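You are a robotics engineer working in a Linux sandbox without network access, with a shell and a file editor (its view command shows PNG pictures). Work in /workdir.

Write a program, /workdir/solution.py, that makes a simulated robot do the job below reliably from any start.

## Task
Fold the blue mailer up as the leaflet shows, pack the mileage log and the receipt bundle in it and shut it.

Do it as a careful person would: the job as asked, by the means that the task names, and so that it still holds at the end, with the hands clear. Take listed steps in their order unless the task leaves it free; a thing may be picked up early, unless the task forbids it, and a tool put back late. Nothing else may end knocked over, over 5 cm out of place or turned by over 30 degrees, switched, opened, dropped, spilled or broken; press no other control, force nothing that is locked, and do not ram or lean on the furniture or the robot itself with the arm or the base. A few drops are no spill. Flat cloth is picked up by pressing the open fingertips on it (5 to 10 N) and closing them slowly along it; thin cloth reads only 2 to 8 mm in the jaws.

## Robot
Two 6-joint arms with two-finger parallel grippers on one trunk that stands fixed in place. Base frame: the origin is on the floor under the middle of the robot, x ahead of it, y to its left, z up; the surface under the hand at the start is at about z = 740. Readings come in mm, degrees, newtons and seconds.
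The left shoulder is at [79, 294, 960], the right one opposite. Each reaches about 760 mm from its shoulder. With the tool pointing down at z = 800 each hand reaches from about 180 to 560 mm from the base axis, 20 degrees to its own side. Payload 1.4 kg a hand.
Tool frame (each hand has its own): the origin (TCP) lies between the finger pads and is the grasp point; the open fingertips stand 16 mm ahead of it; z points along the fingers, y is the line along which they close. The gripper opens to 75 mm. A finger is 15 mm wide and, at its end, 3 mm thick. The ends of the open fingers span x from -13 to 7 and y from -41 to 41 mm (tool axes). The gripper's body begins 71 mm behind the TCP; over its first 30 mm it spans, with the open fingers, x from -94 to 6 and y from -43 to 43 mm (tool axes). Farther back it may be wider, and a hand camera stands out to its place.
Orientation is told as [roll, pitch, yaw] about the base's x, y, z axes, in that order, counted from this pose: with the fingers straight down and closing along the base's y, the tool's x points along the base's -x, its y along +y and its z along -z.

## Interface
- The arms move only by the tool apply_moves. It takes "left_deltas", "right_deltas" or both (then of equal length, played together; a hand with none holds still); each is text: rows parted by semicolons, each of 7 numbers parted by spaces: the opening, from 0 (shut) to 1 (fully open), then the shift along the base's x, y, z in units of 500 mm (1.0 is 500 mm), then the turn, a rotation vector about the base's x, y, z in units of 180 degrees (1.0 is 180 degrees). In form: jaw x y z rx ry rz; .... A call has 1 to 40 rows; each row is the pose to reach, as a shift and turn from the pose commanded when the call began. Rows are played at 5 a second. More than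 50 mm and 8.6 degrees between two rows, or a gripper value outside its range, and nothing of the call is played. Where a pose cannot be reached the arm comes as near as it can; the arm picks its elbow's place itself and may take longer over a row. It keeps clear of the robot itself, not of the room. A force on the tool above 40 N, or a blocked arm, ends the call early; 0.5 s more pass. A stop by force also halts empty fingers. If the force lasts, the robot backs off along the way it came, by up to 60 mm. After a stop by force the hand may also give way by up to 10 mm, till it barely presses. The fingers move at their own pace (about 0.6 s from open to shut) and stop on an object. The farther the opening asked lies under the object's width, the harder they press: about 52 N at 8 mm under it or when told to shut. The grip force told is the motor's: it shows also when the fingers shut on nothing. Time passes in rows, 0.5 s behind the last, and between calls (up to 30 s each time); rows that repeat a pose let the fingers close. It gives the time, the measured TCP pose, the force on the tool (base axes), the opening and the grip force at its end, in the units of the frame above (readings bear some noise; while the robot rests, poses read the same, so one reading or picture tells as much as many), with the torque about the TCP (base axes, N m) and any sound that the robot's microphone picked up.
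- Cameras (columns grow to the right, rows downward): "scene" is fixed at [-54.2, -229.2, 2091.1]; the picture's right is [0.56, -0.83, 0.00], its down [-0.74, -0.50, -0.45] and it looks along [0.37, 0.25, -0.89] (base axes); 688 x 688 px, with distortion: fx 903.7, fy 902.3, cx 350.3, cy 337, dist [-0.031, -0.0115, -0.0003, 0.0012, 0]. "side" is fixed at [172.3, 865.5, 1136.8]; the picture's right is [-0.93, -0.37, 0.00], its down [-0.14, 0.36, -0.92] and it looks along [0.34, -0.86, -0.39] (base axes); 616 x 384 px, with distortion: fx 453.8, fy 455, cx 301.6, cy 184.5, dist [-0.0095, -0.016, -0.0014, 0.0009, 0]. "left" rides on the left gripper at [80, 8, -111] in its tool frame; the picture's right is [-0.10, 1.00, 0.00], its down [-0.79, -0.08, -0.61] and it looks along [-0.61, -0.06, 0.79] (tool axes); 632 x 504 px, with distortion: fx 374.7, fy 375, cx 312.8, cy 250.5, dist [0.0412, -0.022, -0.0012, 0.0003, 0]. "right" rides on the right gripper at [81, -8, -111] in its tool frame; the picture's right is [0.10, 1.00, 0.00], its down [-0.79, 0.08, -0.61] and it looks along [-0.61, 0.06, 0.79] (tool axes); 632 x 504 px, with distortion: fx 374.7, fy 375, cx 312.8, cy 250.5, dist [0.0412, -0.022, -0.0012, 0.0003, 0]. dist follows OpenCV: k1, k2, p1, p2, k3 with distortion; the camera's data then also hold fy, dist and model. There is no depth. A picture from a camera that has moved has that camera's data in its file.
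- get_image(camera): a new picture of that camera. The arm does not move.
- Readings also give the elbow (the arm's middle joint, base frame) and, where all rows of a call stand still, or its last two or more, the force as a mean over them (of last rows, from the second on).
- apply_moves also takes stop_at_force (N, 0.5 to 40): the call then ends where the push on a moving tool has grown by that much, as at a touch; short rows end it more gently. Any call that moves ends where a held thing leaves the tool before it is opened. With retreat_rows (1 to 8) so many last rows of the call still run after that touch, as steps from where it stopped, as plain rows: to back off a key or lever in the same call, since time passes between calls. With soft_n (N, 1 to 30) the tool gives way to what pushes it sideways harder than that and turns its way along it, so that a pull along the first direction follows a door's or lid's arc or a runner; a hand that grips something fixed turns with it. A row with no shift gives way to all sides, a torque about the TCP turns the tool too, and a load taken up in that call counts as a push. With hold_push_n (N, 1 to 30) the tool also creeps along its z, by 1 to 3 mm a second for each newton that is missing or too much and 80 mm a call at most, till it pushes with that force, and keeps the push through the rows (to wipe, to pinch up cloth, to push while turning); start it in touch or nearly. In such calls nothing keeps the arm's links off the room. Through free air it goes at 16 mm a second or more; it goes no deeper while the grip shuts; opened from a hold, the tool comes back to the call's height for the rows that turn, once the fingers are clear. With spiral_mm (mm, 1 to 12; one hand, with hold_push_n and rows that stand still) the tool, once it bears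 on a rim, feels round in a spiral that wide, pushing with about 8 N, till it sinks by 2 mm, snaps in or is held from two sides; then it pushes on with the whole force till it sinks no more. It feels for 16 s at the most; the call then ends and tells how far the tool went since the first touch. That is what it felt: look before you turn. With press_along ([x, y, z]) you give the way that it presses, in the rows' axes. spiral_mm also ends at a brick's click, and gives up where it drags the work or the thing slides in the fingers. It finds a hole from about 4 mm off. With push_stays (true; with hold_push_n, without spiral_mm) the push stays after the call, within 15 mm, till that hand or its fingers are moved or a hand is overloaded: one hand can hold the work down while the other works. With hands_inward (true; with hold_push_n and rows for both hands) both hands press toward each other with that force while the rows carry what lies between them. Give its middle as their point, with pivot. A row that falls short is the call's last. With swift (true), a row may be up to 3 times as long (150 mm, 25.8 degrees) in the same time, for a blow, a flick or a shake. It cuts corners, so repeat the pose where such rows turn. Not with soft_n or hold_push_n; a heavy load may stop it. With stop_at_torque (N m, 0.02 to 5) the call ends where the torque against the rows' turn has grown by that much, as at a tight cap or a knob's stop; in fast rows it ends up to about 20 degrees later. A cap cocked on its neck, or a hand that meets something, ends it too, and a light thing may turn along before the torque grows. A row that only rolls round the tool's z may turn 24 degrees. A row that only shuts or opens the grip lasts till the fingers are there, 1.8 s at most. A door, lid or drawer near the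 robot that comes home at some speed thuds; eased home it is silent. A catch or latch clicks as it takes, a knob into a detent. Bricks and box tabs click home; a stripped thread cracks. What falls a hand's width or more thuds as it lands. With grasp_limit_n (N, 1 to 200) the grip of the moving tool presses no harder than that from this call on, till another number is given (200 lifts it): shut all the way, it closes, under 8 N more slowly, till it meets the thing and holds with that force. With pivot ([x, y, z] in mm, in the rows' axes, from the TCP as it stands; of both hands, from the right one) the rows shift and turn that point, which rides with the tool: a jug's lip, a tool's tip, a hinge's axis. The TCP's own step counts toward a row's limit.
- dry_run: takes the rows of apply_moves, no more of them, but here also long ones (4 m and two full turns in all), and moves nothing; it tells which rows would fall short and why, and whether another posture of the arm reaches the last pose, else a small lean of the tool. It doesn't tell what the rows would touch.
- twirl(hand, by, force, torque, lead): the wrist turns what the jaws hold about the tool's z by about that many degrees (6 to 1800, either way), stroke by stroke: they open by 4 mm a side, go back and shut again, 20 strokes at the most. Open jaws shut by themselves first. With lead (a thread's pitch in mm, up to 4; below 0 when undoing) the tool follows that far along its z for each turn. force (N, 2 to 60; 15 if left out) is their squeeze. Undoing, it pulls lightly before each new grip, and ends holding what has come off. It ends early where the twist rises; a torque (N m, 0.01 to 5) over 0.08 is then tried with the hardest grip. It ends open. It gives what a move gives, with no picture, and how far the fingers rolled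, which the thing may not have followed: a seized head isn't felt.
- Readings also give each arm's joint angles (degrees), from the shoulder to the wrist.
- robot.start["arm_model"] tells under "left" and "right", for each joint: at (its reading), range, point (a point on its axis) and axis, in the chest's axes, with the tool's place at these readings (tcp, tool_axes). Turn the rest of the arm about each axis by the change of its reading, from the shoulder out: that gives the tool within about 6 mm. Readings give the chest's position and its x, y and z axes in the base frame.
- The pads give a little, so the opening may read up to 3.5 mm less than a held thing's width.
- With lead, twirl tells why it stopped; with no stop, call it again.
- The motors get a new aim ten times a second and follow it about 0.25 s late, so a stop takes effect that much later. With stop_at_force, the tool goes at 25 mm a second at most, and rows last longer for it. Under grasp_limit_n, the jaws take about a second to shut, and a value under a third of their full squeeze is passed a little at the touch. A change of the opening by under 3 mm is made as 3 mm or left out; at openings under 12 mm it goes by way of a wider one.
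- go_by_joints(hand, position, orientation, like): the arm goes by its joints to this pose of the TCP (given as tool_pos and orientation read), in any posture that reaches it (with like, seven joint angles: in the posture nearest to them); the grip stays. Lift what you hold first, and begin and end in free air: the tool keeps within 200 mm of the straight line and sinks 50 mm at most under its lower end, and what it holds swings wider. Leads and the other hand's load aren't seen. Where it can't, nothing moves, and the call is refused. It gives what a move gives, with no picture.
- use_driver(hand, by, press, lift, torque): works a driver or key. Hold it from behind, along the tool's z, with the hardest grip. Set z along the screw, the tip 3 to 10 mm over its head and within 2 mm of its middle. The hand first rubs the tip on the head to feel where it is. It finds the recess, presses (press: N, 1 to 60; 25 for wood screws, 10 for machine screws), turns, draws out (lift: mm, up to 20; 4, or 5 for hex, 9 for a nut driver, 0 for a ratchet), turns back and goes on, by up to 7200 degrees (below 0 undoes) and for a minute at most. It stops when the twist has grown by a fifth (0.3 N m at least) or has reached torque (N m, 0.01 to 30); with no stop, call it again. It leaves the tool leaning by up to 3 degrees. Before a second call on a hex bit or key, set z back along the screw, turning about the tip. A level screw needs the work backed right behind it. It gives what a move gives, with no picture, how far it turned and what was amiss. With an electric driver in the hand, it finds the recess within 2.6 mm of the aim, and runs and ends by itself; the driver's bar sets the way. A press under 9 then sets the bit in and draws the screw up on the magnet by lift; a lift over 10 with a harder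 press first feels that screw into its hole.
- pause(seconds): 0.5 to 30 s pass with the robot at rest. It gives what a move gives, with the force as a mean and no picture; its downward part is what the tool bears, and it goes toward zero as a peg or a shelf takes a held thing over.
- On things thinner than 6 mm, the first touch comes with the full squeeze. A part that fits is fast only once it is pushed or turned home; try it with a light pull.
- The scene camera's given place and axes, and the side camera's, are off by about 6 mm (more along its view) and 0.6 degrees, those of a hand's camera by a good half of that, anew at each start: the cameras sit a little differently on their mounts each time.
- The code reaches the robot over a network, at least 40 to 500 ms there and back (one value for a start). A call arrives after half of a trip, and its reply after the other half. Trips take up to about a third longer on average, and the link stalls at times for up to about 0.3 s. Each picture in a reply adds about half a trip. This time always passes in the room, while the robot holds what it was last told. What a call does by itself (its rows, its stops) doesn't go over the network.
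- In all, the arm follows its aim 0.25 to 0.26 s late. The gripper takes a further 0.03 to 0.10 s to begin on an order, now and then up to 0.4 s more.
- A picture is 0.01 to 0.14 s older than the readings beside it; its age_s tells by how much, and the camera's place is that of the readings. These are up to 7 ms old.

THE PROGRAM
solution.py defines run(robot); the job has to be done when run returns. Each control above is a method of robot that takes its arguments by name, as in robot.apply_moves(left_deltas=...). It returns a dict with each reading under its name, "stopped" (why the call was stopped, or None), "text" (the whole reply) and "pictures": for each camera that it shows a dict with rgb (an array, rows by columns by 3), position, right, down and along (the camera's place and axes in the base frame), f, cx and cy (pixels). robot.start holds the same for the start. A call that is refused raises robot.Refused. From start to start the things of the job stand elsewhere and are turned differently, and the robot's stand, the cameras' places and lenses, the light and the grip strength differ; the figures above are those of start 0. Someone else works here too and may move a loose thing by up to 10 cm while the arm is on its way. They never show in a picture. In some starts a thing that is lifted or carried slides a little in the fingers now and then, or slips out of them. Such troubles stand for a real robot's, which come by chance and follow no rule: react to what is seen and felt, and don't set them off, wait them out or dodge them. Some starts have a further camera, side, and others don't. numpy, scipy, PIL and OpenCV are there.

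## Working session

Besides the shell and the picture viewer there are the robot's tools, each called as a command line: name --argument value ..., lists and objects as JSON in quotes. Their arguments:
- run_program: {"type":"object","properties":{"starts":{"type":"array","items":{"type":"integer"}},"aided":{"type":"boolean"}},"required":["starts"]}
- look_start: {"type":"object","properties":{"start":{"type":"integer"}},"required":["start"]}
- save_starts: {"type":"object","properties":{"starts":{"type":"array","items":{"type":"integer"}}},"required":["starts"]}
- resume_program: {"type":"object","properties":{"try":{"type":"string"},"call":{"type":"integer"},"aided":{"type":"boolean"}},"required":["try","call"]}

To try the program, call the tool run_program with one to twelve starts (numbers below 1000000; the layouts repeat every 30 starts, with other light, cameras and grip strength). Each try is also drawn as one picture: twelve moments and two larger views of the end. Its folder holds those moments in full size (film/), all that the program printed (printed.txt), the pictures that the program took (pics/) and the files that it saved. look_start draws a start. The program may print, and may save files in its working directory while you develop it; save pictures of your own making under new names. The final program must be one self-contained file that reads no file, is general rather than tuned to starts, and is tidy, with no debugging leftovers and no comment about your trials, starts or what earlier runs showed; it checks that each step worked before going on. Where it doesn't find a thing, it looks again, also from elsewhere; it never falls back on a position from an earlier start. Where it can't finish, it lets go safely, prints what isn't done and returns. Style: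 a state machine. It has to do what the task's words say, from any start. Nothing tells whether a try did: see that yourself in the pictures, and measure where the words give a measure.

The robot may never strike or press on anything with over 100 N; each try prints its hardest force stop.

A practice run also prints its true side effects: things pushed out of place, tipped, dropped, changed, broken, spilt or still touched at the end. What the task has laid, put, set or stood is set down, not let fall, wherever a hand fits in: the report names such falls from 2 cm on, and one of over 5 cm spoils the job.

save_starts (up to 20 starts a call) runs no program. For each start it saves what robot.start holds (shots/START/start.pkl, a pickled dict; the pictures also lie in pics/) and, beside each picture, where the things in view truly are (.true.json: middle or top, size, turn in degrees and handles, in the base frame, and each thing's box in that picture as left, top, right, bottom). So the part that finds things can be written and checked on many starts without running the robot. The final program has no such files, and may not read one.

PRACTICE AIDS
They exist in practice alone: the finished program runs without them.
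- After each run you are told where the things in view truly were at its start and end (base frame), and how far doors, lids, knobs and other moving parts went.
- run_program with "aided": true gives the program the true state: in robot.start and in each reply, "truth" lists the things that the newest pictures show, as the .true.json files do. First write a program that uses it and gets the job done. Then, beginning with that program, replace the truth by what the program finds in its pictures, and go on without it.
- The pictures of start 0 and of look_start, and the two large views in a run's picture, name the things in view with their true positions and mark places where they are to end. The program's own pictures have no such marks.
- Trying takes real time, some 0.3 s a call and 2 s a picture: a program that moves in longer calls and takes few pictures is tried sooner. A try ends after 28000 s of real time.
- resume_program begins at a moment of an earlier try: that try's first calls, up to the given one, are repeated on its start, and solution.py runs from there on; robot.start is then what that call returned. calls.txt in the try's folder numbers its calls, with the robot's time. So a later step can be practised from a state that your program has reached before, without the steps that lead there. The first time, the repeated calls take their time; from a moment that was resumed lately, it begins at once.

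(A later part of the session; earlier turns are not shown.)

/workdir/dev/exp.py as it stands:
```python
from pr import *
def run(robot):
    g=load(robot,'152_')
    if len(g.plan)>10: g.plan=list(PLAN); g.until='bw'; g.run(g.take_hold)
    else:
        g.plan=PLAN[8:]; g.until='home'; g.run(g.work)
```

resume_program --try "152_start66" --call 173 --aided true

```text
start 66: the program ran to its end; ended at 527 s after 27 calls; force stops 0; side effects: none; picture: runs/158_start66/film.png
truly, at the start (base frame, mm): blue mailer middle [276.0, 176.0, 741.0], turned -83.0 degrees; mileage log middle [407.0, -218.0, 752.0], turned 10.0 degrees; blue mailer inside top [280.0, 177.0, 743.0], turned -83.0 degrees; receipt bundle middle [417.0, -318.0, 752.0], turned 1.0 degrees; blue mailer back wall middle [349.0, 186.0, 741.0], turned to -0.0 degrees (shut 90.0, open 0.0); blue mailer lid middle [421.0, 195.0, 741.0], turned to -0.0 degrees (shut 90.0, open 0.0); blue mailer right back ear middle [360.0, 86.0, 741.0], turned to 0.0 degrees (shut 90.0, open 0.0); blue mailer right lid wing middle [433.0, 104.0, 741.0], turned to 0.0 degrees (shut 90.0, open 0.0); blue mailer left back ear middle [335.0, 285.0, 741.0], turned to 0.0 degrees (shut 90.0, open 0.0); blue mailer right outer wall middle [290.0, 66.0, 741.0], turned to -0.0 degrees (shut 90.0, open 0.0); blue mailer left lid wing middle [410.0, 286.0, 741.0], turned to 0.0 degrees (shut 90.0, open 0.0); blue mailer tuck flap middle [489.0, 203.0, 741.0], turned to -0.0 degrees (shut 90.0, open 0.0); blue mailer right wall top middle [294.0, 36.0, 741.0], turned to -0.0 degrees (shut 90.0, open 0.0); blue mailer left outer wall middle [262.0, 287.0, 741.0], turned to -0.0 degrees (shut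 90.0, open 0.0); blue mailer front wall middle [203.0, 167.0, 741.0], turned to 0.0 degrees (shut 90.0, open 0.0); blue mailer right front ear middle [217.0, 68.0, 741.0], turned to -0.0 degrees (shut 90.0, open 0.0)
truly, at the end (base frame, mm): blue mailer middle [338.0, 136.0, 742.0], turned -92.0 degrees; mileage log middle [407.0, -218.0, 752.0], turned 10.0 degrees; blue mailer inside top [342.0, 136.0, 743.0], turned -92.0 degrees; receipt bundle middle [417.0, -318.0, 752.0], turned 1.0 degrees; blue mailer right wall top middle [335.0, 56.0, 796.0], turned to 94.4 degrees (shut 90.0, open 0.0); blue mailer right inner wall middle [335.0, 60.0, 769.0], turned to 84.9 degrees (shut 90.0, open 0.0); blue mailer right outer wall middle [335.0, 52.0, 769.0], turned to 89.5 degrees (shut 90.0, open 0.0); blue mailer right front ear middle [308.0, 57.0, 768.0], turned to 89.4 degrees (shut 90.0, open 0.0); blue mailer right lid wing middle [384.0, 43.0, 841.0], turned to -1.3 degrees (shut 90.0, open 0.0); blue mailer right back ear middle [362.0, 55.0, 768.0], turned to 89.4 degrees (shut 90.0, open 0.0); blue mailer lid middle [386.0, 134.0, 841.0], turned to -1.4 degrees (shut 90.0, open 0.0); blue mailer front wall middle [291.0, 138.0, 769.0], turned to 89.4 degrees (shut 90.0, open 0.0); blue mailer back wall middle [384.0, 134.0, 769.0], turned to 89.4 degrees (shut 90.0, open 0.0); blue mailer tuck flap middle [389.0, 134.0, 910.0], turned to 0.7 degrees (shut 90.0, open 0.0); blue mailer left wall top middle [340.0, 216.0, 796.0], turned to 95.1 degrees (shut 90.0, open 0.0); blue mailer left inner wall middle [340.0, 213.0, 769.0], turned to 85.0 degrees (shut 90.0, open 0.0)
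truly, parts that move: blue mailer back wall turns from 90 (shut) to 0 (open) degrees: -0 at the start, -0.2 to 153.5 on the way, 89.4 at the end; blue mailer lid turns from 90 (shut) to 0 (open) degrees: -0 at the start, -1.4 to 4.2 on the way, -1.4 at the end; blue mailer right back ear turns from 90 (shut) to 0 (open) degrees: 0 at the start, -53.9 to 157.7 on the way, 89.4 at the end; blue mailer right lid wing turns from 90 (shut) to 0 (open) degrees: 0 at the start, -1.3 to 0.3 on the way, -1.3 at the end; blue mailer left back ear turns from 90 (shut) to 0 (open) degrees: 0 at the start, -53.9 to 152.1 on the way, 89.4 at the end; blue mailer right outer wall turns from 90 (shut) to 0 (open) degrees: -0 at the start, -0.2 to 90.4 on the way, 89.5 at the end; blue mailer left lid wing turns from 90 (shut) to 0 (open) degrees: 0 at the start, 0 to 6.2 on the way, 0.2 at the end; blue mailer tuck flap turns from 90 (shut) to 0 (open) degrees: -0 at the start, -0 to 1.1 on the way, 0.7 at the end
```

```bash
cd /workdir; for r in runs/157_* runs/158_*; do echo == $r; cut -c1-230 $r/log.txt | grep -v '^  flat'; done
```

```text
== runs/157_start64
loaded 152_start64 search_bw 2.4
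  look 9 scene 90/94 at [266.   81.7 741.5] 30 tilt 0  | TRUE box [269, 81, 741] 28 tilt 0  
  look 10 left 69/69 at [265.6  81.8 741.5] 30 tilt 0  | TRUE box [269, 81, 741] 28 tilt 0  
  look 11 left 37/38 at [366.1 133.  944.5] 55 tilt 7  | TRUE box [370, 131, 941] 53 tilt 6  
CP pre_bw call 38 t 86.2
  look 12 scene 58/62 at [ 392.3   23.4 1151.4] 86 tilt 63  | TRUE box [396, 18, 1150] 92 tilt 63  
  look 13 left 52/60 at [ 396.8   16.7 1155.5] 86 tilt 62  | TRUE box [397, 18, 1150] 92 tilt 63  
   >> 115.7 ['stopped in row 2 (left hand): LEFT']
  look 14 scene 302/318 at [426.   40.3 964.5] 44 tilt 43 bw=84 lbe=-37 rbe=-33 | TRUE box [429, 35, 964] 25 tilt 43 bw=82 lbe=-35 rbe=-35 
[bw] t=144 box [429, 35, 964] 25 tilt 43 bw=82 lbe=-35 rbe=-35
== runs/158_start66
loaded 152_start66 pre_rlock 2.1
CP pre_rlock call 173 t 455.7
   >> 493.7 ['heard: click', 'stopped in row 16 (right hand): LEFT']
  seat right t=496.4 cmd=10.0 w=9.8 G=0.5 Fz=1.4 tip=[ -7.  -81.4   6.8] clicks=2
[rlock] t=508 box [348, 141, 742] 1 tilt 0 fw=89 lfe=90 lbe=90 low=90 lwt=74 liw=106 rfe=89 rbe=89 rlw=-1 row=90 rwt=95 riw=85
CP pre_home call 190 t 508.3
  look 45 scene 59/76 at [347.4 135.1 741.5] -1 tilt 0 fw=88 bw=91 lfe=90 lbe=90 low=89 lwt=93 liw=87 rfe=90 rbe=90 row=90 rwt=93 riw=87 | TRUE box [338, 136, 742] -2 tilt 0 fw=89 bw=89 l=-1 lwt=95 liw=85 rfe=89 rbe=89 rlw=-1 row=
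[home] t=525 box [338, 136, 742] -2 tilt 0 fw=89 bw=89 l=-1 lwt=95 liw=85 rfe=89 rbe=89 rlw=-1 row=90 rwt=94 riw=85
```

```bash
cd /workdir; printf 'from dv import *\ndef run(robot):\n    Dev(robot).run()\n' > dev/exp.py; cp -r src dev/src_159
```

```text
(no output)
```

run_program --starts '[67,68,69,70,71,72,73,74,75,76,77,78]' --aided true

```text
start 67: the program ran to its end; ended at 757 s after 409 calls; force stops 0; side effects: none; picture: runs/159_start67/film.png
truly, at the start (base frame, mm): blue mailer middle [392.0, 230.0, 741.0], turned -62.0 degrees; mileage log middle [460.0, -196.0, 752.0], turned -175.0 degrees; blue mailer inside top [395.0, 232.0, 743.0], turned -62.0 degrees; receipt bundle middle [458.0, -96.0, 752.0], turned 176.0 degrees; blue mailer left front ear middle [281.0, 285.0, 741.0], turned to -0.0 degrees (shut 90.0, open 0.0); blue mailer front wall middle [327.0, 196.0, 741.0], turned to 0.0 degrees (shut 90.0, open 0.0); blue mailer left outer wall middle [340.0, 329.0, 741.0], turned to -0.0 degrees (shut 90.0, open 0.0); blue mailer left wall top middle [325.0, 356.0, 741.0], turned to -0.0 degrees (shut 90.0, open 0.0); blue mailer left back ear middle [409.0, 353.0, 741.0], turned to 0.0 degrees (shut 90.0, open 0.0); blue mailer back wall middle [457.0, 265.0, 741.0], turned to -0.0 degrees (shut 90.0, open 0.0); blue mailer left inner wall middle [311.0, 382.0, 741.0], turned to -0.0 degrees (shut 90.0, open 0.0); blue mailer right front ear middle [375.0, 108.0, 741.0], turned to -0.0 degrees (shut 90.0, open 0.0); blue mailer right outer wall middle [444.0, 132.0, 741.0], turned to -0.0 degrees (shut 90.0, open 0.0); blue mailer right back ear middle [503.0, 176.0, 741.0], turned to 0.0 degrees (shut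 90.0, open 0.0); blue mailer left lid wing middle [478.0, 380.0, 741.0], turned to 0.0 degrees (shut 90.0, open 0.0); blue mailer lid middle [521.0, 299.0, 741.0], turned to -0.0 degrees (shut 90.0, open 0.0)
truly, at the end (base frame, mm): blue mailer middle [496.0, 162.0, 741.0], turned -108.0 degrees; mileage log middle [499.0, 152.0, 751.0], turned -109.0 degrees; receipt bundle middle [496.0, 156.0, 767.0], turned -107.0 degrees; blue mailer tuck flap middle [471.0, 170.0, 873.0], turned to 55.9 degrees (shut 90.0, open 0.0); blue mailer left front ear middle [495.0, 246.0, 767.0], turned to 89.4 degrees (shut 90.0, open 0.0); blue mailer left lid wing middle [523.0, 229.0, 824.0], turned to 89.6 degrees (shut 90.0, open 0.0); blue mailer left wall top middle [520.0, 238.0, 796.0], turned to 94.6 degrees (shut 90.0, open 0.0); blue mailer left outer wall middle [521.0, 241.0, 769.0], turned to 89.5 degrees (shut 90.0, open 0.0); blue mailer front wall middle [451.0, 176.0, 769.0], turned to 89.9 degrees (shut 90.0, open 0.0); blue mailer left inner wall middle [519.0, 234.0, 769.0], turned to 84.6 degrees (shut 90.0, open 0.0); blue mailer lid middle [516.0, 155.0, 834.0], turned to 32.0 degrees (shut 90.0, open 0.0); records tray middle [459.0, -146.0, 745.0], turned -179.0 degrees; blue mailer right lid wing middle [479.0, 92.0, 824.0], turned to 92.4 degrees (shut 90.0, open 0.0); blue mailer right wall top middle [471.0, 85.0, 796.0], turned to 94.6 degrees (shut 90.0, open 0.0); blue mailer back wall middle [540.0, 148.0, 769.0], turned to 90.6 degrees (shut 90.0, open 0.0); blue mailer right outer wall middle [470.0, 82.0, 769.0], turned to 89.5 degrees (shut 90.0, open 0.0)
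truly, parts that move: blue mailer left front ear turns from 90 (shut) to 0 (open) degrees: -0 at the start, -0 to 158.9 on the way, 89.4 at the end; blue mailer front wall turns from 90 (shut) to 0 (open) degrees: 0 at the start, 0 to 101.2 on the way, 89.9 at the end; blue mailer left outer wall turns from 90 (shut) to 0 (open) degrees: -0 at the start, -3.8 to 90.5 on the way, 89.5 at the end; blue mailer left wall top turns from 90 (shut) to 0 (open) degrees: -0 at the start, -0.1 to 99.2 on the way, 94.6 at the end; blue mailer left back ear turns from 90 (shut) to 0 (open) degrees: 0 at the start, -65.6 to 155.5 on the way, 89.4 at the end; blue mailer back wall turns from 90 (shut) to 0 (open) degrees: -0 at the start, -0.4 to 156.6 on the way, 90.6 at the end; blue mailer left inner wall turns from 90 (shut) to 0 (open) degrees: -0 at the start, -0.5 to 110.8 on the way, 84.6 at the end; blue mailer right front ear turns from 90 (shut) to 0 (open) degrees: -0 at the start, -0 to 161.5 on the way, 89.4 at the end

start 68: the program ran to its end; ended at 916 s after 522 calls; force stops 0; side effects: records box left side is still touched; picture: runs/159_start68/film.png
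truly, at the start (base frame, mm): blue mailer middle [240.0, 17.0, 741.0], turned -102.0 degrees; mileage log middle [404.0, -377.0, 752.0], turned -123.0 degrees; blue mailer inside top [244.0, 16.0, 743.0], turned -102.0 degrees; receipt bundle middle [325.0, -316.0, 752.0], turned -132.0 degrees; blue mailer back wall middle [312.0, 1.0, 741.0], turned to -0.0 degrees (shut 90.0, open 0.0); blue mailer right back ear middle [289.0, -96.0, 741.0], turned to 0.0 degrees (shut 90.0, open 0.0); blue mailer right outer wall middle [216.0, -92.0, 741.0], turned to -0.0 degrees (shut 90.0, open 0.0); blue mailer lid middle [383.0, -14.0, 741.0], turned to -0.0 degrees (shut 90.0, open 0.0); blue mailer front wall middle [168.0, 33.0, 741.0], turned to 0.0 degrees (shut 90.0, open 0.0); blue mailer right wall top middle [210.0, -122.0, 741.0], turned to -0.0 degrees (shut 90.0, open 0.0); blue mailer left back ear middle [332.0, 99.0, 741.0], turned to 0.0 degrees (shut 90.0, open 0.0); blue mailer right lid wing middle [363.0, -104.0, 741.0], turned to 0.0 degrees (shut 90.0, open 0.0); blue mailer right front ear middle [148.0, -65.0, 741.0], turned to -0.0 degrees (shut 90.0, open 0.0); blue mailer left outer wall middle [264.0, 125.0, 741.0], turned to -0.0 degrees (shut 90.0, open 0.0); blue mailer right inner wall middle [203.0, -151.0, 741.0], turned to -0.0 degrees (shut 90.0, open 0.0); blue mailer left lid wing middle [403.0, 75.0, 741.0], turned to 0.0 degrees (shut 90.0, open 0.0)
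truly, at the end (base frame, mm): blue mailer middle [253.0, 217.0, 741.0], turned -39.0 degrees; mileage log middle [259.0, 231.0, 751.0], turned -40.0 degrees; blue mailer inside top [255.0, 220.0, 743.0], turned -39.0 degrees; receipt bundle middle [254.0, 237.0, 767.0], turned -41.0 degrees; blue mailer left lid wing middle [206.0, 271.0, 832.0], turned to 93.4 degrees (shut 90.0, open 0.0); blue mailer lid middle [272.0, 241.0, 839.0], turned to 20.3 degrees (shut 90.0, open 0.0); blue mailer tuck flap middle [247.0, 210.0, 875.0], turned to 81.9 degrees (shut 90.0, open 0.0); blue mailer left wall top middle [191.0, 268.0, 796.0], turned to 90.5 degrees (shut 90.0, open 0.0); blue mailer left back ear middle [208.0, 288.0, 767.0], turned to 89.4 degrees (shut 90.0, open 0.0); blue mailer back wall middle [282.0, 253.0, 769.0], turned to 90.3 degrees (shut 90.0, open 0.0); blue mailer left outer wall middle [188.0, 270.0, 769.0], turned to 89.5 degrees (shut 90.0, open 0.0); records tray middle [364.0, -347.0, 745.0], turned -127.0 degrees; blue mailer left inner wall middle [194.0, 266.0, 770.0], turned to 88.7 degrees (shut 90.0, open 0.0); blue mailer right lid wing middle [316.0, 181.0, 832.0], turned to 91.7 degrees (shut 90.0, open 0.0); blue mailer right wall top middle [315.0, 166.0, 796.0], turned to 91.7 degrees (shut 90.0, open 0.0); blue mailer front wall middle [224.0, 181.0, 769.0], turned to 90.6 degrees (shut 90.0, open 0.0)
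truly, parts that move: blue mailer back wall turns from 90 (shut) to 0 (open) degrees: -0 at the start, -0.4 to 152.4 on the way, 90.3 at the end; blue mailer right back ear turns from 90 (shut) to 0 (open) degrees: 0 at the start, -51.1 to 150.3 on the way, 89.4 at the end; blue mailer right outer wall turns from 90 (shut) to 0 (open) degrees: -0 at the start, -1.9 to 90.4 on the way, 89.5 at the end; blue mailer lid turns from 90 (shut) to 0 (open) degrees: -0 at the start, -6.1 to 41 on the way, 20.3 at the end; blue mailer front wall turns from 90 (shut) to 0 (open) degrees: 0 at the start, -0.4 to 100.9 on the way, 90.6 at the end; blue mailer right wall top turns from 90 (shut) to 0 (open) degrees: -0 at the start, -0 to 99.3 on the way, 91.7 at the end; blue mailer left back ear turns from 90 (shut) to 0 (open) degrees: 0 at the start, -51.1 to 149.4 on the way, 89.4 at the end; blue mailer right lid wing turns from 90 (shut) to 0 (open) degrees: 0 at the start, 0 to 155.4 on the way, 91.7 at the end

start 69: the program ran to its end; ended at 883 s after 371 calls; force stops 0; side effects: none; picture: runs/159_start69/film.png
truly, at the start (base frame, mm): blue mailer middle [334.0, 235.0, 741.0], turned -114.0 degrees; mileage log middle [305.0, -260.0, 752.0], turned -172.0 degrees; blue mailer inside top [337.0, 234.0, 743.0], turned -114.0 degrees; receipt bundle middle [298.0, -160.0, 752.0], turned 179.0 degrees; blue mailer front wall middle [266.0, 265.0, 741.0], turned to 0.0 degrees (shut 90.0, open 0.0); blue mailer back wall middle [402.0, 205.0, 741.0], turned to -0.0 degrees (shut 90.0, open 0.0); blue mailer right outer wall middle [289.0, 134.0, 741.0], turned to -0.0 degrees (shut 90.0, open 0.0); blue mailer right front ear middle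 [227.0, 173.0, 741.0], turned to -0.0 degrees (shut 90.0, open 0.0); blue mailer left outer wall middle [378.0, 337.0, 741.0], turned to -0.0 degrees (shut 90.0, open 0.0); blue mailer left front ear middle [308.0, 356.0, 741.0], turned to -0.0 degrees (shut 90.0, open 0.0); blue mailer right inner wall middle [265.0, 78.0, 741.0], turned to -0.0 degrees (shut 90.0, open 0.0); blue mailer right back ear middle [360.0, 115.0, 741.0], turned to 0.0 degrees (shut 90.0, open 0.0); blue mailer left back ear middle [440.0, 298.0, 741.0], turned to 0.0 degrees (shut 90.0, open 0.0); blue mailer right wall top middle [277.0, 105.0, 741.0], turned to -0.0 degrees (shut 90.0, open 0.0); blue mailer left wall top middle [391.0, 365.0, 741.0], turned to -0.0 degrees (shut 90.0, open 0.0); records tray middle [302.0, -210.0, 745.0], turned -176.0 degrees
truly, at the end (base frame, mm): blue mailer middle [405.0, 130.0, 741.0], turned -81.0 degrees; mileage log middle [416.0, 129.0, 751.0], turned -81.0 degrees; blue mailer inside top [409.0, 131.0, 743.0], turned -81.0 degrees; receipt bundle middle [408.0, 131.0, 767.0], turned -81.0 degrees; blue mailer left wall top middle [392.0, 209.0, 796.0], turned to 94.7 degrees (shut 90.0, open 0.0); blue mailer left front ear middle [365.0, 205.0, 768.0], turned to 89.4 degrees (shut 90.0, open 0.0); blue mailer left outer wall middle [391.0, 213.0, 769.0], turned to 89.5 degrees (shut 90.0, open 0.0); blue mailer left inner wall middle [393.0, 206.0, 769.0], turned to 84.5 degrees (shut 90.0, open 0.0); records tray middle [302.0, -210.0, 745.0], turned -176.0 degrees; blue mailer left lid wing middle [395.0, 200.0, 775.0], turned to 93.0 degrees (shut 90.0, open 0.0); blue mailer left back ear middle [418.0, 213.0, 767.0], turned to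 89.4 degrees (shut 90.0, open 0.0); blue mailer lid middle [405.0, 130.0, 794.0], turned to 91.5 degrees (shut 90.0, open 0.0); blue mailer front wall middle [358.0, 123.0, 769.0], turned to 89.1 degrees (shut 90.0, open 0.0); blue mailer tuck flap middle [361.0, 123.0, 768.0], turned to 88.0 degrees (shut 90.0, open 0.0); blue mailer back wall middle [450.0, 137.0, 769.0], turned to 91.4 degrees (shut 90.0, open 0.0); blue mailer right lid wing middle [417.0, 60.0, 775.0], turned to 93.6 degrees (shut 90.0, open 0.0)
truly, parts that move: blue mailer front wall turns from 90 (shut) to 0 (open) degrees: 0 at the start, 0 to 101.5 on the way, 89.1 at the end; blue mailer back wall turns from 90 (shut) to 0 (open) degrees: -0 at the start, -0.6 to 151.8 on the way, 91.4 at the end; blue mailer right outer wall turns from 90 (shut) to 0 (open) degrees: -0 at the start, -1.8 to 90.4 on the way, 89.5 at the end; blue mailer right front ear turns from 90 (shut) to 0 (open) degrees: -0 at the start, -0 to 155.5 on the way, 89.4 at the end; blue mailer left outer wall turns from 90 (shut) to 0 (open) degrees: -0 at the start, -3.2 to 90.5 on the way, 89.5 at the end; blue mailer left front ear turns from 90 (shut) to 0 (open) degrees: -0 at the start, -0 to 157.9 on the way, 89.4 at the end; blue mailer right inner wall turns from 90 (shut) to 0 (open) degrees: -0 at the start, -0 to 110.9 on the way, 84.9 at the end; blue mailer right back ear turns from 90 (shut) to 0 (open) degrees: 0 at the start, -47.3 to 154 on the way, 89.4 at the end

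start 70: the program ran to its end; ended at 787 s after 373 calls; force stops 0; side effects: none; picture: runs/159_start70/film.png
truly, at the start (base frame, mm): blue mailer middle [243.0, 183.0, 741.0], turned -57.0 degrees; mileage log middle [364.0, -192.0, 752.0], turned -113.0 degrees; blue mailer inside top [246.0, 185.0, 743.0], turned -57.0 degrees; receipt bundle middle [274.0, -148.0, 752.0], turned -122.0 degrees; blue mailer right back ear middle [358.0, 139.0, 741.0], turned to 0.0 degrees (shut 90.0, open 0.0); blue mailer right lid wing middle [416.0, 186.0, 741.0], turned to 0.0 degrees (shut 90.0, open 0.0); blue mailer back wall middle [305.0, 223.0, 741.0], turned to -0.0 degrees (shut 90.0, open 0.0); blue mailer lid middle [366.0, 263.0, 741.0], turned to -0.0 degrees (shut 90.0, open 0.0); blue mailer right outer wall middle [303.0, 90.0, 741.0], turned to -0.0 degrees (shut 90.0, open 0.0); blue mailer right front ear middle [236.0, 60.0, 741.0], turned to -0.0 degrees (shut 90.0, open 0.0); blue mailer right inner wall middle [336.0, 39.0, 741.0], turned to -0.0 degrees (shut 90.0, open 0.0); blue mailer right wall top middle [320.0, 64.0, 741.0], turned to -0.0 degrees (shut 90.0, open 0.0); records tray middle [319.0, -170.0, 745.0], turned -117.0 degrees; blue mailer tuck flap middle [424.0, 300.0, 741.0], turned to -0.0 degrees (shut 90.0, open 0.0); blue mailer left back ear middle [249.0, 306.0, 741.0], turned to 0.0 degrees (shut 90.0, open 0.0); blue mailer left lid wing middle [316.0, 340.0, 741.0], turned to 0.0 degrees (shut 90.0, open 0.0)
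truly, at the end (base frame, mm): blue mailer middle [392.0, 135.0, 741.0], turned -80.0 degrees; mileage log middle [404.0, 135.0, 751.0], turned -79.0 degrees; blue mailer inside top [396.0, 136.0, 743.0], turned -80.0 degrees; receipt bundle middle [396.0, 135.0, 767.0], turned -80.0 degrees; blue mailer left wall top middle [379.0, 214.0, 796.0], turned to 94.4 degrees (shut 90.0, open 0.0); blue mailer left outer wall middle [378.0, 217.0, 769.0], turned to 89.5 degrees (shut 90.0, open 0.0); blue mailer left inner wall middle [379.0, 210.0, 769.0], turned to 84.8 degrees (shut 90.0, open 0.0); blue mailer left lid wing middle [382.0, 206.0, 775.0], turned to 90.1 degrees (shut 90.0, open 0.0); blue mailer left back ear middle [404.0, 218.0, 767.0], turned to 89.4 degrees (shut 90.0, open 0.0); records tray middle [319.0, -170.0, 745.0], turned -117.0 degrees; blue mailer lid middle [393.0, 135.0, 794.0], turned to 91.5 degrees (shut 90.0, open 0.0); blue mailer front wall middle [346.0, 127.0, 769.0], turned to 89.1 degrees (shut 90.0, open 0.0); blue mailer tuck flap middle [349.0, 127.0, 768.0], turned to 88.0 degrees (shut 90.0, open 0.0); blue mailer back wall middle [438.0, 143.0, 769.0], turned to 91.4 degrees (shut 90.0, open 0.0); blue mailer right wall top middle [406.0, 56.0, 796.0], turned to 94.6 degrees (shut 90.0, open 0.0); blue mailer right lid wing middle [406.0, 65.0, 775.0], turned to 91.4 degrees (shut 90.0, open 0.0)
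truly, parts that move: blue mailer right back ear turns from 90 (shut) to 0 (open) degrees: 0 at the start, -54.9 to 147.9 on the way, 89.4 at the end; blue mailer right lid wing turns from 90 (shut) to 0 (open) degrees: 0 at the start, 0 to 157 on the way, 91.4 at the end; blue mailer back wall turns from 90 (shut) to 0 (open) degrees: -0 at the start, -0.3 to 153.9 on the way, 91.4 at the end; blue mailer lid turns from 90 (shut) to 0 (open) degrees: -0 at the start, -3.7 to 91.5 on the way, 91.5 at the end; blue mailer right outer wall turns from 90 (shut) to 0 (open) degrees: -0 at the start, -1.4 to 90.3 on the way, 89.5 at the end; blue mailer right front ear turns from 90 (shut) to 0 (open) degrees: -0 at the start, -0 to 155.4 on the way, 89.4 at the end; blue mailer right inner wall turns from 90 (shut) to 0 (open) degrees: -0 at the start, -0.3 to 111.2 on the way, 84.6 at the end; blue mailer right wall top turns from 90 (shut) to 0 (open) degrees: -0 at the start, -0 to 99.4 on the way, 94.6 at the end

start 71: the program ran to its end; ended at 764 s after 364 calls; force stops 0; side effects: none; picture: runs/159_start71/film.png
truly, at the start (base frame, mm): blue mailer middle [358.0, 183.0, 741.0], turned -57.0 degrees; mileage log middle [468.0, -152.0, 752.0], turned 28.0 degrees; blue mailer inside top [361.0, 185.0, 743.0], turned -57.0 degrees; receipt bundle middle [508.0, -244.0, 752.0], turned 19.0 degrees; blue mailer front wall middle [296.0, 142.0, 741.0], turned to 0.0 degrees (shut 90.0, open 0.0); blue mailer back wall middle [420.0, 224.0, 741.0], turned to -0.0 degrees (shut 90.0, open 0.0); blue mailer left outer wall middle [297.0, 276.0, 741.0], turned to -0.0 degrees (shut 90.0, open 0.0); blue mailer right outer wall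 middle [419.0, 90.0, 741.0], turned to -0.0 degrees (shut 90.0, open 0.0); blue mailer left front ear middle [243.0, 227.0, 741.0], turned to -0.0 degrees (shut 90.0, open 0.0); blue mailer right front ear middle [352.0, 60.0, 741.0], turned to -0.0 degrees (shut 90.0, open 0.0); blue mailer left back ear middle [364.0, 306.0, 741.0], turned to 0.0 degrees (shut 90.0, open 0.0); blue mailer right back ear middle [473.0, 139.0, 741.0], turned to 0.0 degrees (shut 90.0, open 0.0); blue mailer left wall top middle [280.0, 301.0, 741.0], turned to -0.0 degrees (shut 90.0, open 0.0); blue mailer right wall top middle [436.0, 64.0, 741.0], turned to -0.0 degrees (shut 90.0, open 0.0); blue mailer lid middle [480.0, 263.0, 741.0], turned to -0.0 degrees (shut 90.0, open 0.0); blue mailer left inner wall middle [264.0, 327.0, 741.0], turned to -0.0 degrees (shut 90.0, open 0.0)
truly, at the end (base frame, mm): blue mailer middle [392.0, 143.0, 741.0], turned -79.0 degrees; mileage log middle [403.0, 134.0, 751.0], turned 101.0 degrees; blue mailer inside top [396.0, 144.0, 743.0], turned -79.0 degrees; receipt bundle middle [404.0, 140.0, 767.0], turned 102.0 degrees; blue mailer left wall top middle [376.0, 221.0, 796.0], turned to 94.7 degrees (shut 90.0, open 0.0); blue mailer left outer wall middle [376.0, 225.0, 769.0], turned to 89.5 degrees (shut 90.0, open 0.0); blue mailer left front ear middle [350.0, 216.0, 768.0], turned to 89.4 degrees (shut 90.0, open 0.0); blue mailer left inner wall middle [377.0, 218.0, 769.0], turned to 84.5 degrees (shut 90.0, open 0.0); blue mailer left lid wing middle [380.0, 212.0, 775.0], turned to 94.6 degrees (shut 90.0, open 0.0); blue mailer left back ear middle [402.0, 226.0, 767.0], turned to 89.4 degrees (shut 90.0, open 0.0); blue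 mailer lid middle [392.0, 143.0, 794.0], turned to 91.5 degrees (shut 90.0, open 0.0); blue mailer front wall middle [346.0, 134.0, 769.0], turned to 89.1 degrees (shut 90.0, open 0.0); blue mailer tuck flap middle [349.0, 134.0, 768.0], turned to 88.0 degrees (shut 90.0, open 0.0); blue mailer back wall middle [437.0, 152.0, 769.0], turned to 91.4 degrees (shut 90.0, open 0.0); records tray middle [488.0, -198.0, 745.0], turned 24.0 degrees; blue mailer right wall top middle [407.0, 64.0, 796.0], turned to 94.1 degrees (shut 90.0, open 0.0)
truly, parts that move: blue mailer front wall turns from 90 (shut) to 0 (open) degrees: 0 at the start, 0 to 101.3 on the way, 89.1 at the end; blue mailer back wall turns from 90 (shut) to 0 (open) degrees: -0 at the start, -0.5 to 153.2 on the way, 91.4 at the end; blue mailer left outer wall turns from 90 (shut) to 0 (open) degrees: -0 at the start, -3.3 to 90.4 on the way, 89.5 at the end; blue mailer right outer wall turns from 90 (shut) to 0 (open) degrees: -0 at the start, -1.1 to 90 on the way, 89.5 at the end; blue mailer left front ear turns from 90 (shut) to 0 (open) degrees: -0 at the start, -0 to 158.7 on the way, 89.4 at the end; blue mailer right front ear turns from 90 (shut) to 0 (open) degrees: -0 at the start, -0 to 152.4 on the way, 89.4 at the end; blue mailer left back ear turns from 90 (shut) to 0 (open) degrees: 0 at the start, -52.2 to 147.4 on the way, 89.4 at the end; blue mailer right back ear turns from 90 (shut) to 0 (open) degrees: 0 at the start, -52.2 to 152.3 on the way, 89.4 at the end

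start 72: the program ran to its end; ended at 573 s after 246 calls; force stops 0; side effects: none; picture: runs/159_start72/film.png
truly, at the start (base frame, mm): blue mailer middle [392.0, 59.0, 741.0], turned -96.0 degrees; mileage log middle [505.0, -246.0, 752.0], turned 102.0 degrees; blue mailer inside top [396.0, 59.0, 743.0], turned -96.0 degrees; receipt bundle middle [605.0, -232.0, 752.0], turned 93.0 degrees; blue mailer left inner wall middle [411.0, 230.0, 741.0], turned to -0.0 degrees (shut 90.0, open 0.0); blue mailer left wall top middle [408.0, 200.0, 741.0], turned to -0.0 degrees (shut 90.0, open 0.0); blue mailer left front ear middle [331.0, 166.0, 741.0], turned to -0.0 degrees (shut 90.0, open 0.0); blue mailer left outer wall middle [405.0, 170.0, 741.0], turned to -0.0 degrees (shut 90.0, open 0.0); blue mailer left back ear middle [475.0, 150.0, 741.0], turned to 0.0 degrees (shut 90.0, open 0.0)
truly, at the end (base frame, mm): blue mailer middle [391.0, 234.0, 741.0], turned -85.0 degrees; mileage log middle [505.0, -246.0, 752.0], turned 102.0 degrees; blue mailer inside top [395.0, 234.0, 743.0], turned -85.0 degrees; receipt bundle middle [605.0, -232.0, 752.0], turned 93.0 degrees; blue mailer left inner wall middle [380.0, 363.0, 815.0], turned to 8.1 degrees (shut 90.0, open 0.0); blue mailer left wall top middle [381.0, 353.0, 787.0], turned to 12.8 degrees (shut 90.0, open 0.0); blue mailer left front ear middle [340.0, 310.0, 774.0], turned to 89.8 degrees (shut 90.0, open 0.0); blue mailer left lid wing middle [443.0, 330.0, 840.0], turned to 3.8 degrees (shut 90.0, open 0.0); blue mailer left outer wall middle [383.0, 334.0, 763.0], turned to 50.4 degrees (shut 90.0, open 0.0); blue mailer left back ear middle [415.0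, 315.0, 770.0], turned to 93.1 degrees (shut 90.0, open 0.0); blue mailer tuck flap middle [462.0, 240.0, 908.0], turned to -0.0 degrees (shut 90.0, open 0.0); blue mailer front wall middle [330.0, 229.0, 764.0], turned to 56.6 degrees (shut 90.0, open 0.0); blue mailer lid middle [452.0, 239.0, 840.0], turned to 0.5 degrees (shut 90.0, open 0.0); blue mailer back wall middle [441.0, 238.0, 769.0], turned to 81.1 degrees (shut 90.0, open 0.0); blue mailer right lid wing middle [460.0, 147.0, 840.0], turned to 0.0 degrees (shut 90.0, open 0.0); blue mailer right front ear middle [338.0, 129.0, 763.0], turned to -0.0 degrees (shut 90.0, open 0.0)
truly, parts that move: blue mailer left inner wall turns from 90 (shut) to 0 (open) degrees: -0 at the start, -0.6 to 20.9 on the way, 8.1 at the end; blue mailer left wall top turns from 90 (shut) to 0 (open) degrees: -0 at the start, -2.5 to 30.3 on the way, 12.8 at the end; blue mailer left front ear turns from 90 (shut) to 0 (open) degrees: -0 at the start, -0.2 to 159.1 on the way, 89.8 at the end; blue mailer left outer wall turns from 90 (shut) to 0 (open) degrees: -0 at the start, -3 to 90.7 on the way, 50.4 at the end; blue mailer left back ear turns from 90 (shut) to 0 (open) degrees: 0 at the start, -78.2 to 158.6 on the way, 93.1 at the end; blue mailer right inner wall turns from 90 (shut) to 0 (open) degrees: -0 at the start, -0 to -0 on the way, -0 at the end; blue mailer right wall top turns from 90 (shut) to 0 (open) degrees: -0 at the start, -0 to -0 on the way, 0 at the end; blue mailer front wall turns from 90 (shut) to 0 (open) degrees: 0 at the start, -0.1 to 99 on the way, 56.6 at the end

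start 73: the program ran to its end; ended at 709 s after 359 calls; force stops 0; side effects: none; picture: runs/159_start73/film.png
truly, at the start (base frame, mm): blue mailer middle [295.0, 96.0, 741.0], turned -113.0 degrees; mileage log middle [427.0, -276.0, 752.0], turned 10.0 degrees; blue mailer inside top [298.0, 94.0, 743.0], turned -113.0 degrees; receipt bundle middle [438.0, -375.0, 752.0], turned 1.0 degrees; blue mailer right outer wall middle [251.0, -6.0, 741.0], turned to -0.0 degrees (shut 90.0, open 0.0); blue mailer right front ear middle [189.0, 33.0, 741.0], turned to -0.0 degrees (shut 90.0, open 0.0); blue mailer right wall top middle [239.0, -35.0, 741.0], turned to -0.0 degrees (shut 90.0, open 0.0); blue mailer right back ear middle [322.0, -25.0, 741.0], turned to 0.0 degrees (shut 90.0, open 0.0); blue mailer front wall middle [227.0, 125.0, 741.0], turned to 0.0 degrees (shut 90.0, open 0.0); blue mailer back wall middle [363.0, 66.0, 741.0], turned to -0.0 degrees (shut 90.0, open 0.0); blue mailer right inner wall middle [227.0, -62.0, 741.0], turned to -0.0 degrees (shut 90.0, open 0.0); blue mailer right lid wing middle [393.0, -46.0, 741.0], turned to 0.0 degrees (shut 90.0, open 0.0); blue mailer lid middle [429.0, 38.0, 741.0], turned to -0.0 degrees (shut 90.0, open 0.0); blue mailer left outer wall middle [339.0, 198.0, 741.0], turned to -0.0 degrees (shut 90.0, open 0.0); blue mailer left front ear middle [268.0, 216.0, 741.0], turned to -0.0 degrees (shut 90.0, open 0.0); blue mailer left back ear middle [401.0, 159.0, 741.0], turned to 0.0 degrees (shut 90.0, open 0.0)
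truly, at the end (base frame, mm): blue mailer middle [394.0, 134.0, 741.0], turned -80.0 degrees; mileage log middle [406.0, 131.0, 751.0], turned 99.0 degrees; blue mailer inside top [398.0, 135.0, 743.0], turned -80.0 degrees; receipt bundle middle [399.0, 133.0, 767.0], turned 100.0 degrees; records tray middle [432.0, -326.0, 745.0], turned 6.0 degrees; blue mailer left wall top middle [381.0, 213.0, 796.0], turned to 93.5 degrees (shut 90.0, open 0.0); blue mailer left front ear middle [354.0, 208.0, 768.0], turned to 89.4 degrees (shut 90.0, open 0.0); blue mailer left outer wall middle [380.0, 216.0, 769.0], turned to 89.5 degrees (shut 90.0, open 0.0); blue mailer left inner wall middle [381.0, 209.0, 769.0], turned to 85.8 degrees (shut 90.0, open 0.0); blue mailer left lid wing middle [383.0, 205.0, 775.0], turned to 91.0 degrees (shut 90.0, open 0.0); blue mailer left back ear middle [406.0, 217.0, 767.0], turned to 89.4 degrees (shut 90.0, open 0.0); blue mailer lid middle [394.0, 134.0, 794.0], turned to 91.5 degrees (shut 90.0, open 0.0); blue mailer front wall middle [348.0, 126.0, 769.0], turned to 89.1 degrees (shut 90.0, open 0.0); blue mailer tuck flap middle [351.0, 127.0, 768.0], turned to 88.0 degrees (shut 90.0, open 0.0); blue mailer back wall middle [439.0, 142.0, 769.0], turned to 91.4 degrees (shut 90.0, open 0.0); blue mailer right lid wing middle [407.0, 64.0, 775.0], turned to 93.0 degrees (shut 90.0, open 0.0)
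truly, parts that move: blue mailer right outer wall turns from 90 (shut) to 0 (open) degrees: -0 at the start, -0.4 to 90.2 on the way, 89.5 at the end; blue mailer right front ear turns from 90 (shut) to 0 (open) degrees: -0 at the start, -0 to 157.3 on the way, 89.4 at the end; blue mailer right wall top turns from 90 (shut) to 0 (open) degrees: -0 at the start, -0 to 99.1 on the way, 94.8 at the end; blue mailer right back ear turns from 90 (shut) to 0 (open) degrees: 0 at the start, -60.7 to 154.9 on the way, 89.4 at the end; blue mailer front wall turns from 90 (shut) to 0 (open) degrees: 0 at the start, 0 to 101.6 on the way, 89.1 at the end; blue mailer back wall turns from 90 (shut) to 0 (open) degrees: -0 at the start, -0.1 to 154.8 on the way, 91.4 at the end; blue mailer right inner wall turns from 90 (shut) to 0 (open) degrees: -0 at the start, -0.1 to 110.5 on the way, 84.5 at the end; blue mailer right lid wing turns from 90 (shut) to 0 (open) degrees: 0 at the start, 0 to 159 on the way, 93 at the end

start 74: the program ran to its end; ended at 269 s after 133 calls; force stops 0; side effects: none; picture: runs/159_start74/film.png
truly, at the start (base frame, mm): blue mailer middle [242.0, 129.0, 741.0], turned -105.0 degrees; mileage log middle [301.0, -246.0, 752.0], turned 58.0 degrees; blue mailer inside top [246.0, 128.0, 743.0], turned -105.0 degrees; receipt bundle middle [381.0, -306.0, 752.0], turned 49.0 degrees; records tray middle [341.0, -276.0, 745.0], turned 54.0 degrees; blue mailer back wall middle [314.0, 110.0, 741.0], turned to -0.0 degrees (shut 90.0, open 0.0); blue mailer right back ear middle [286.0, 14.0, 741.0], turned to 0.0 degrees (shut 90.0, open 0.0); blue mailer right outer wall middle [214.0, 22.0, 741.0], turned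 to -0.0 degrees (shut 90.0, open 0.0); blue mailer right wall top middle [206.0, -8.0, 741.0], turned to -0.0 degrees (shut 90.0, open 0.0); blue mailer front wall middle [171.0, 148.0, 741.0], turned to 0.0 degrees (shut 90.0, open 0.0); blue mailer right front ear middle [146.0, 51.0, 741.0], turned to -0.0 degrees (shut 90.0, open 0.0); blue mailer right lid wing middle [360.0, 3.0, 741.0], turned to 0.0 degrees (shut 90.0, open 0.0); blue mailer lid middle [384.0, 92.0, 741.0], turned to -0.0 degrees (shut 90.0, open 0.0); blue mailer right inner wall middle [198.0, -37.0, 741.0], turned to -0.0 degrees (shut 90.0, open 0.0); blue mailer left back ear middle [338.0, 208.0, 741.0], turned to 0.0 degrees (shut 90.0, open 0.0); blue mailer left outer wall middle [270.0, 237.0, 741.0], turned to -0.0 degrees (shut 90.0, open 0.0)
truly, at the end (base frame, mm): blue mailer middle [242.0, 129.0, 741.0], turned -105.0 degrees; mileage log middle [301.0, -246.0, 752.0], turned 58.0 degrees; blue mailer inside top [246.0, 128.0, 743.0], turned -105.0 degrees; receipt bundle middle [381.0, -306.0, 752.0], turned 49.0 degrees; blue mailer left inner wall middle [286.0, 296.0, 741.0], turned to -0.0 degrees (shut 90.0, open 0.0); records tray middle [341.0, -276.0, 745.0], turned 54.0 degrees; blue mailer left wall top middle [278.0, 267.0, 741.0], turned to -0.0 degrees (shut 90.0, open 0.0); blue mailer left outer wall middle [270.0, 237.0, 741.0], turned to -0.0 degrees (shut 90.0, open 0.0); blue mailer left front ear middle [197.0, 245.0, 741.0], turned to -0.0 degrees (shut 90.0, open 0.0); blue mailer left back ear middle [338.0, 208.0, 741.0], turned to 0.0 degrees (shut 90.0, open 0.0); blue mailer left lid wing middle [407.0, 181.0, 741.0], turned to 0.0 degrees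 (shut 90.0, open 0.0); blue mailer front wall middle [171.0, 148.0, 741.0], turned to 0.0 degrees (shut 90.0, open 0.0); blue mailer back wall middle [314.0, 110.0, 741.0], turned to -0.0 degrees (shut 90.0, open 0.0); blue mailer lid middle [384.0, 92.0, 741.0], turned to -0.0 degrees (shut 90.0, open 0.0); blue mailer right inner wall middle [198.0, -37.0, 741.0], turned to -0.0 degrees (shut 90.0, open 0.0)
truly, parts that move: blue mailer back wall turns from 90 (shut) to 0 (open) degrees: -0 at the start, -0 to -0 on the way, -0 at the end; blue mailer right back ear turns from 90 (shut) to 0 (open) degrees: 0 at the start, 0 to 0 on the way, 0 at the end; blue mailer right outer wall turns from 90 (shut) to 0 (open) degrees: -0 at the start, -0 to -0 on the way, -0 at the end; blue mailer right wall top turns from 90 (shut) to 0 (open) degrees: -0 at the start, -0 to -0 on the way, -0 at the end; blue mailer front wall turns from 90 (shut) to 0 (open) degrees: 0 at the start, 0 to 0 on the way, 0 at the end; blue mailer right front ear turns from 90 (shut) to 0 (open) degrees: -0 at the start, -0 to -0 on the way, -0 at the end; blue mailer right lid wing turns from 90 (shut) to 0 (open) degrees: 0 at the start, 0 to 0 on the way, 0 at the end; blue mailer lid turns from 90 (shut) to 0 (open) degrees: -0 at the start, -0 to -0 on the way, -0 at the end

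start 75: the program ran to its end; ended at 715 s after 360 calls; force stops 0; side effects: none; picture: runs/159_start75/film.png
truly, at the start (base frame, mm): blue mailer middle [291.0, 132.0, 741.0], turned -111.0 degrees; mileage log middle [395.0, -171.0, 752.0], turned -111.0 degrees; blue mailer inside top [295.0, 131.0, 743.0], turned -111.0 degrees; receipt bundle middle [304.0, -128.0, 752.0], turned -120.0 degrees; blue mailer left back ear middle [395.0, 200.0, 741.0], turned to 0.0 degrees (shut 90.0, open 0.0); blue mailer left outer wall middle [331.0, 236.0, 741.0], turned to -0.0 degrees (shut 90.0, open 0.0); blue mailer left wall top middle [342.0, 265.0, 741.0], turned to -0.0 degrees (shut 90.0, open 0.0); blue mailer back wall middle [361.0, 106.0, 741.0], turned to -0.0 degrees (shut 90.0, open 0.0); records tray middle [350.0, -149.0, 745.0], turned -115.0 degrees; blue mailer left inner wall middle [352.0, 293.0, 741.0], turned to -0.0 degrees (shut 90.0, open 0.0); blue mailer left front ear middle [259.0, 251.0, 741.0], turned to -0.0 degrees (shut 90.0, open 0.0); blue mailer left lid wing middle [461.0, 166.0, 741.0], turned to 0.0 degrees (shut 90.0, open 0.0); blue mailer front wall middle [223.0, 158.0, 741.0], turned to 0.0 degrees (shut 90.0, open 0.0); blue mailer lid middle [428.0, 80.0, 741.0], turned to -0.0 degrees (shut 90.0, open 0.0); blue mailer right inner wall middle [231.0, -29.0, 741.0], turned to -0.0 degrees (shut 90.0, open 0.0); blue mailer right back ear middle [324.0, 13.0, 741.0], turned to 0.0 degrees (shut 90.0, open 0.0)
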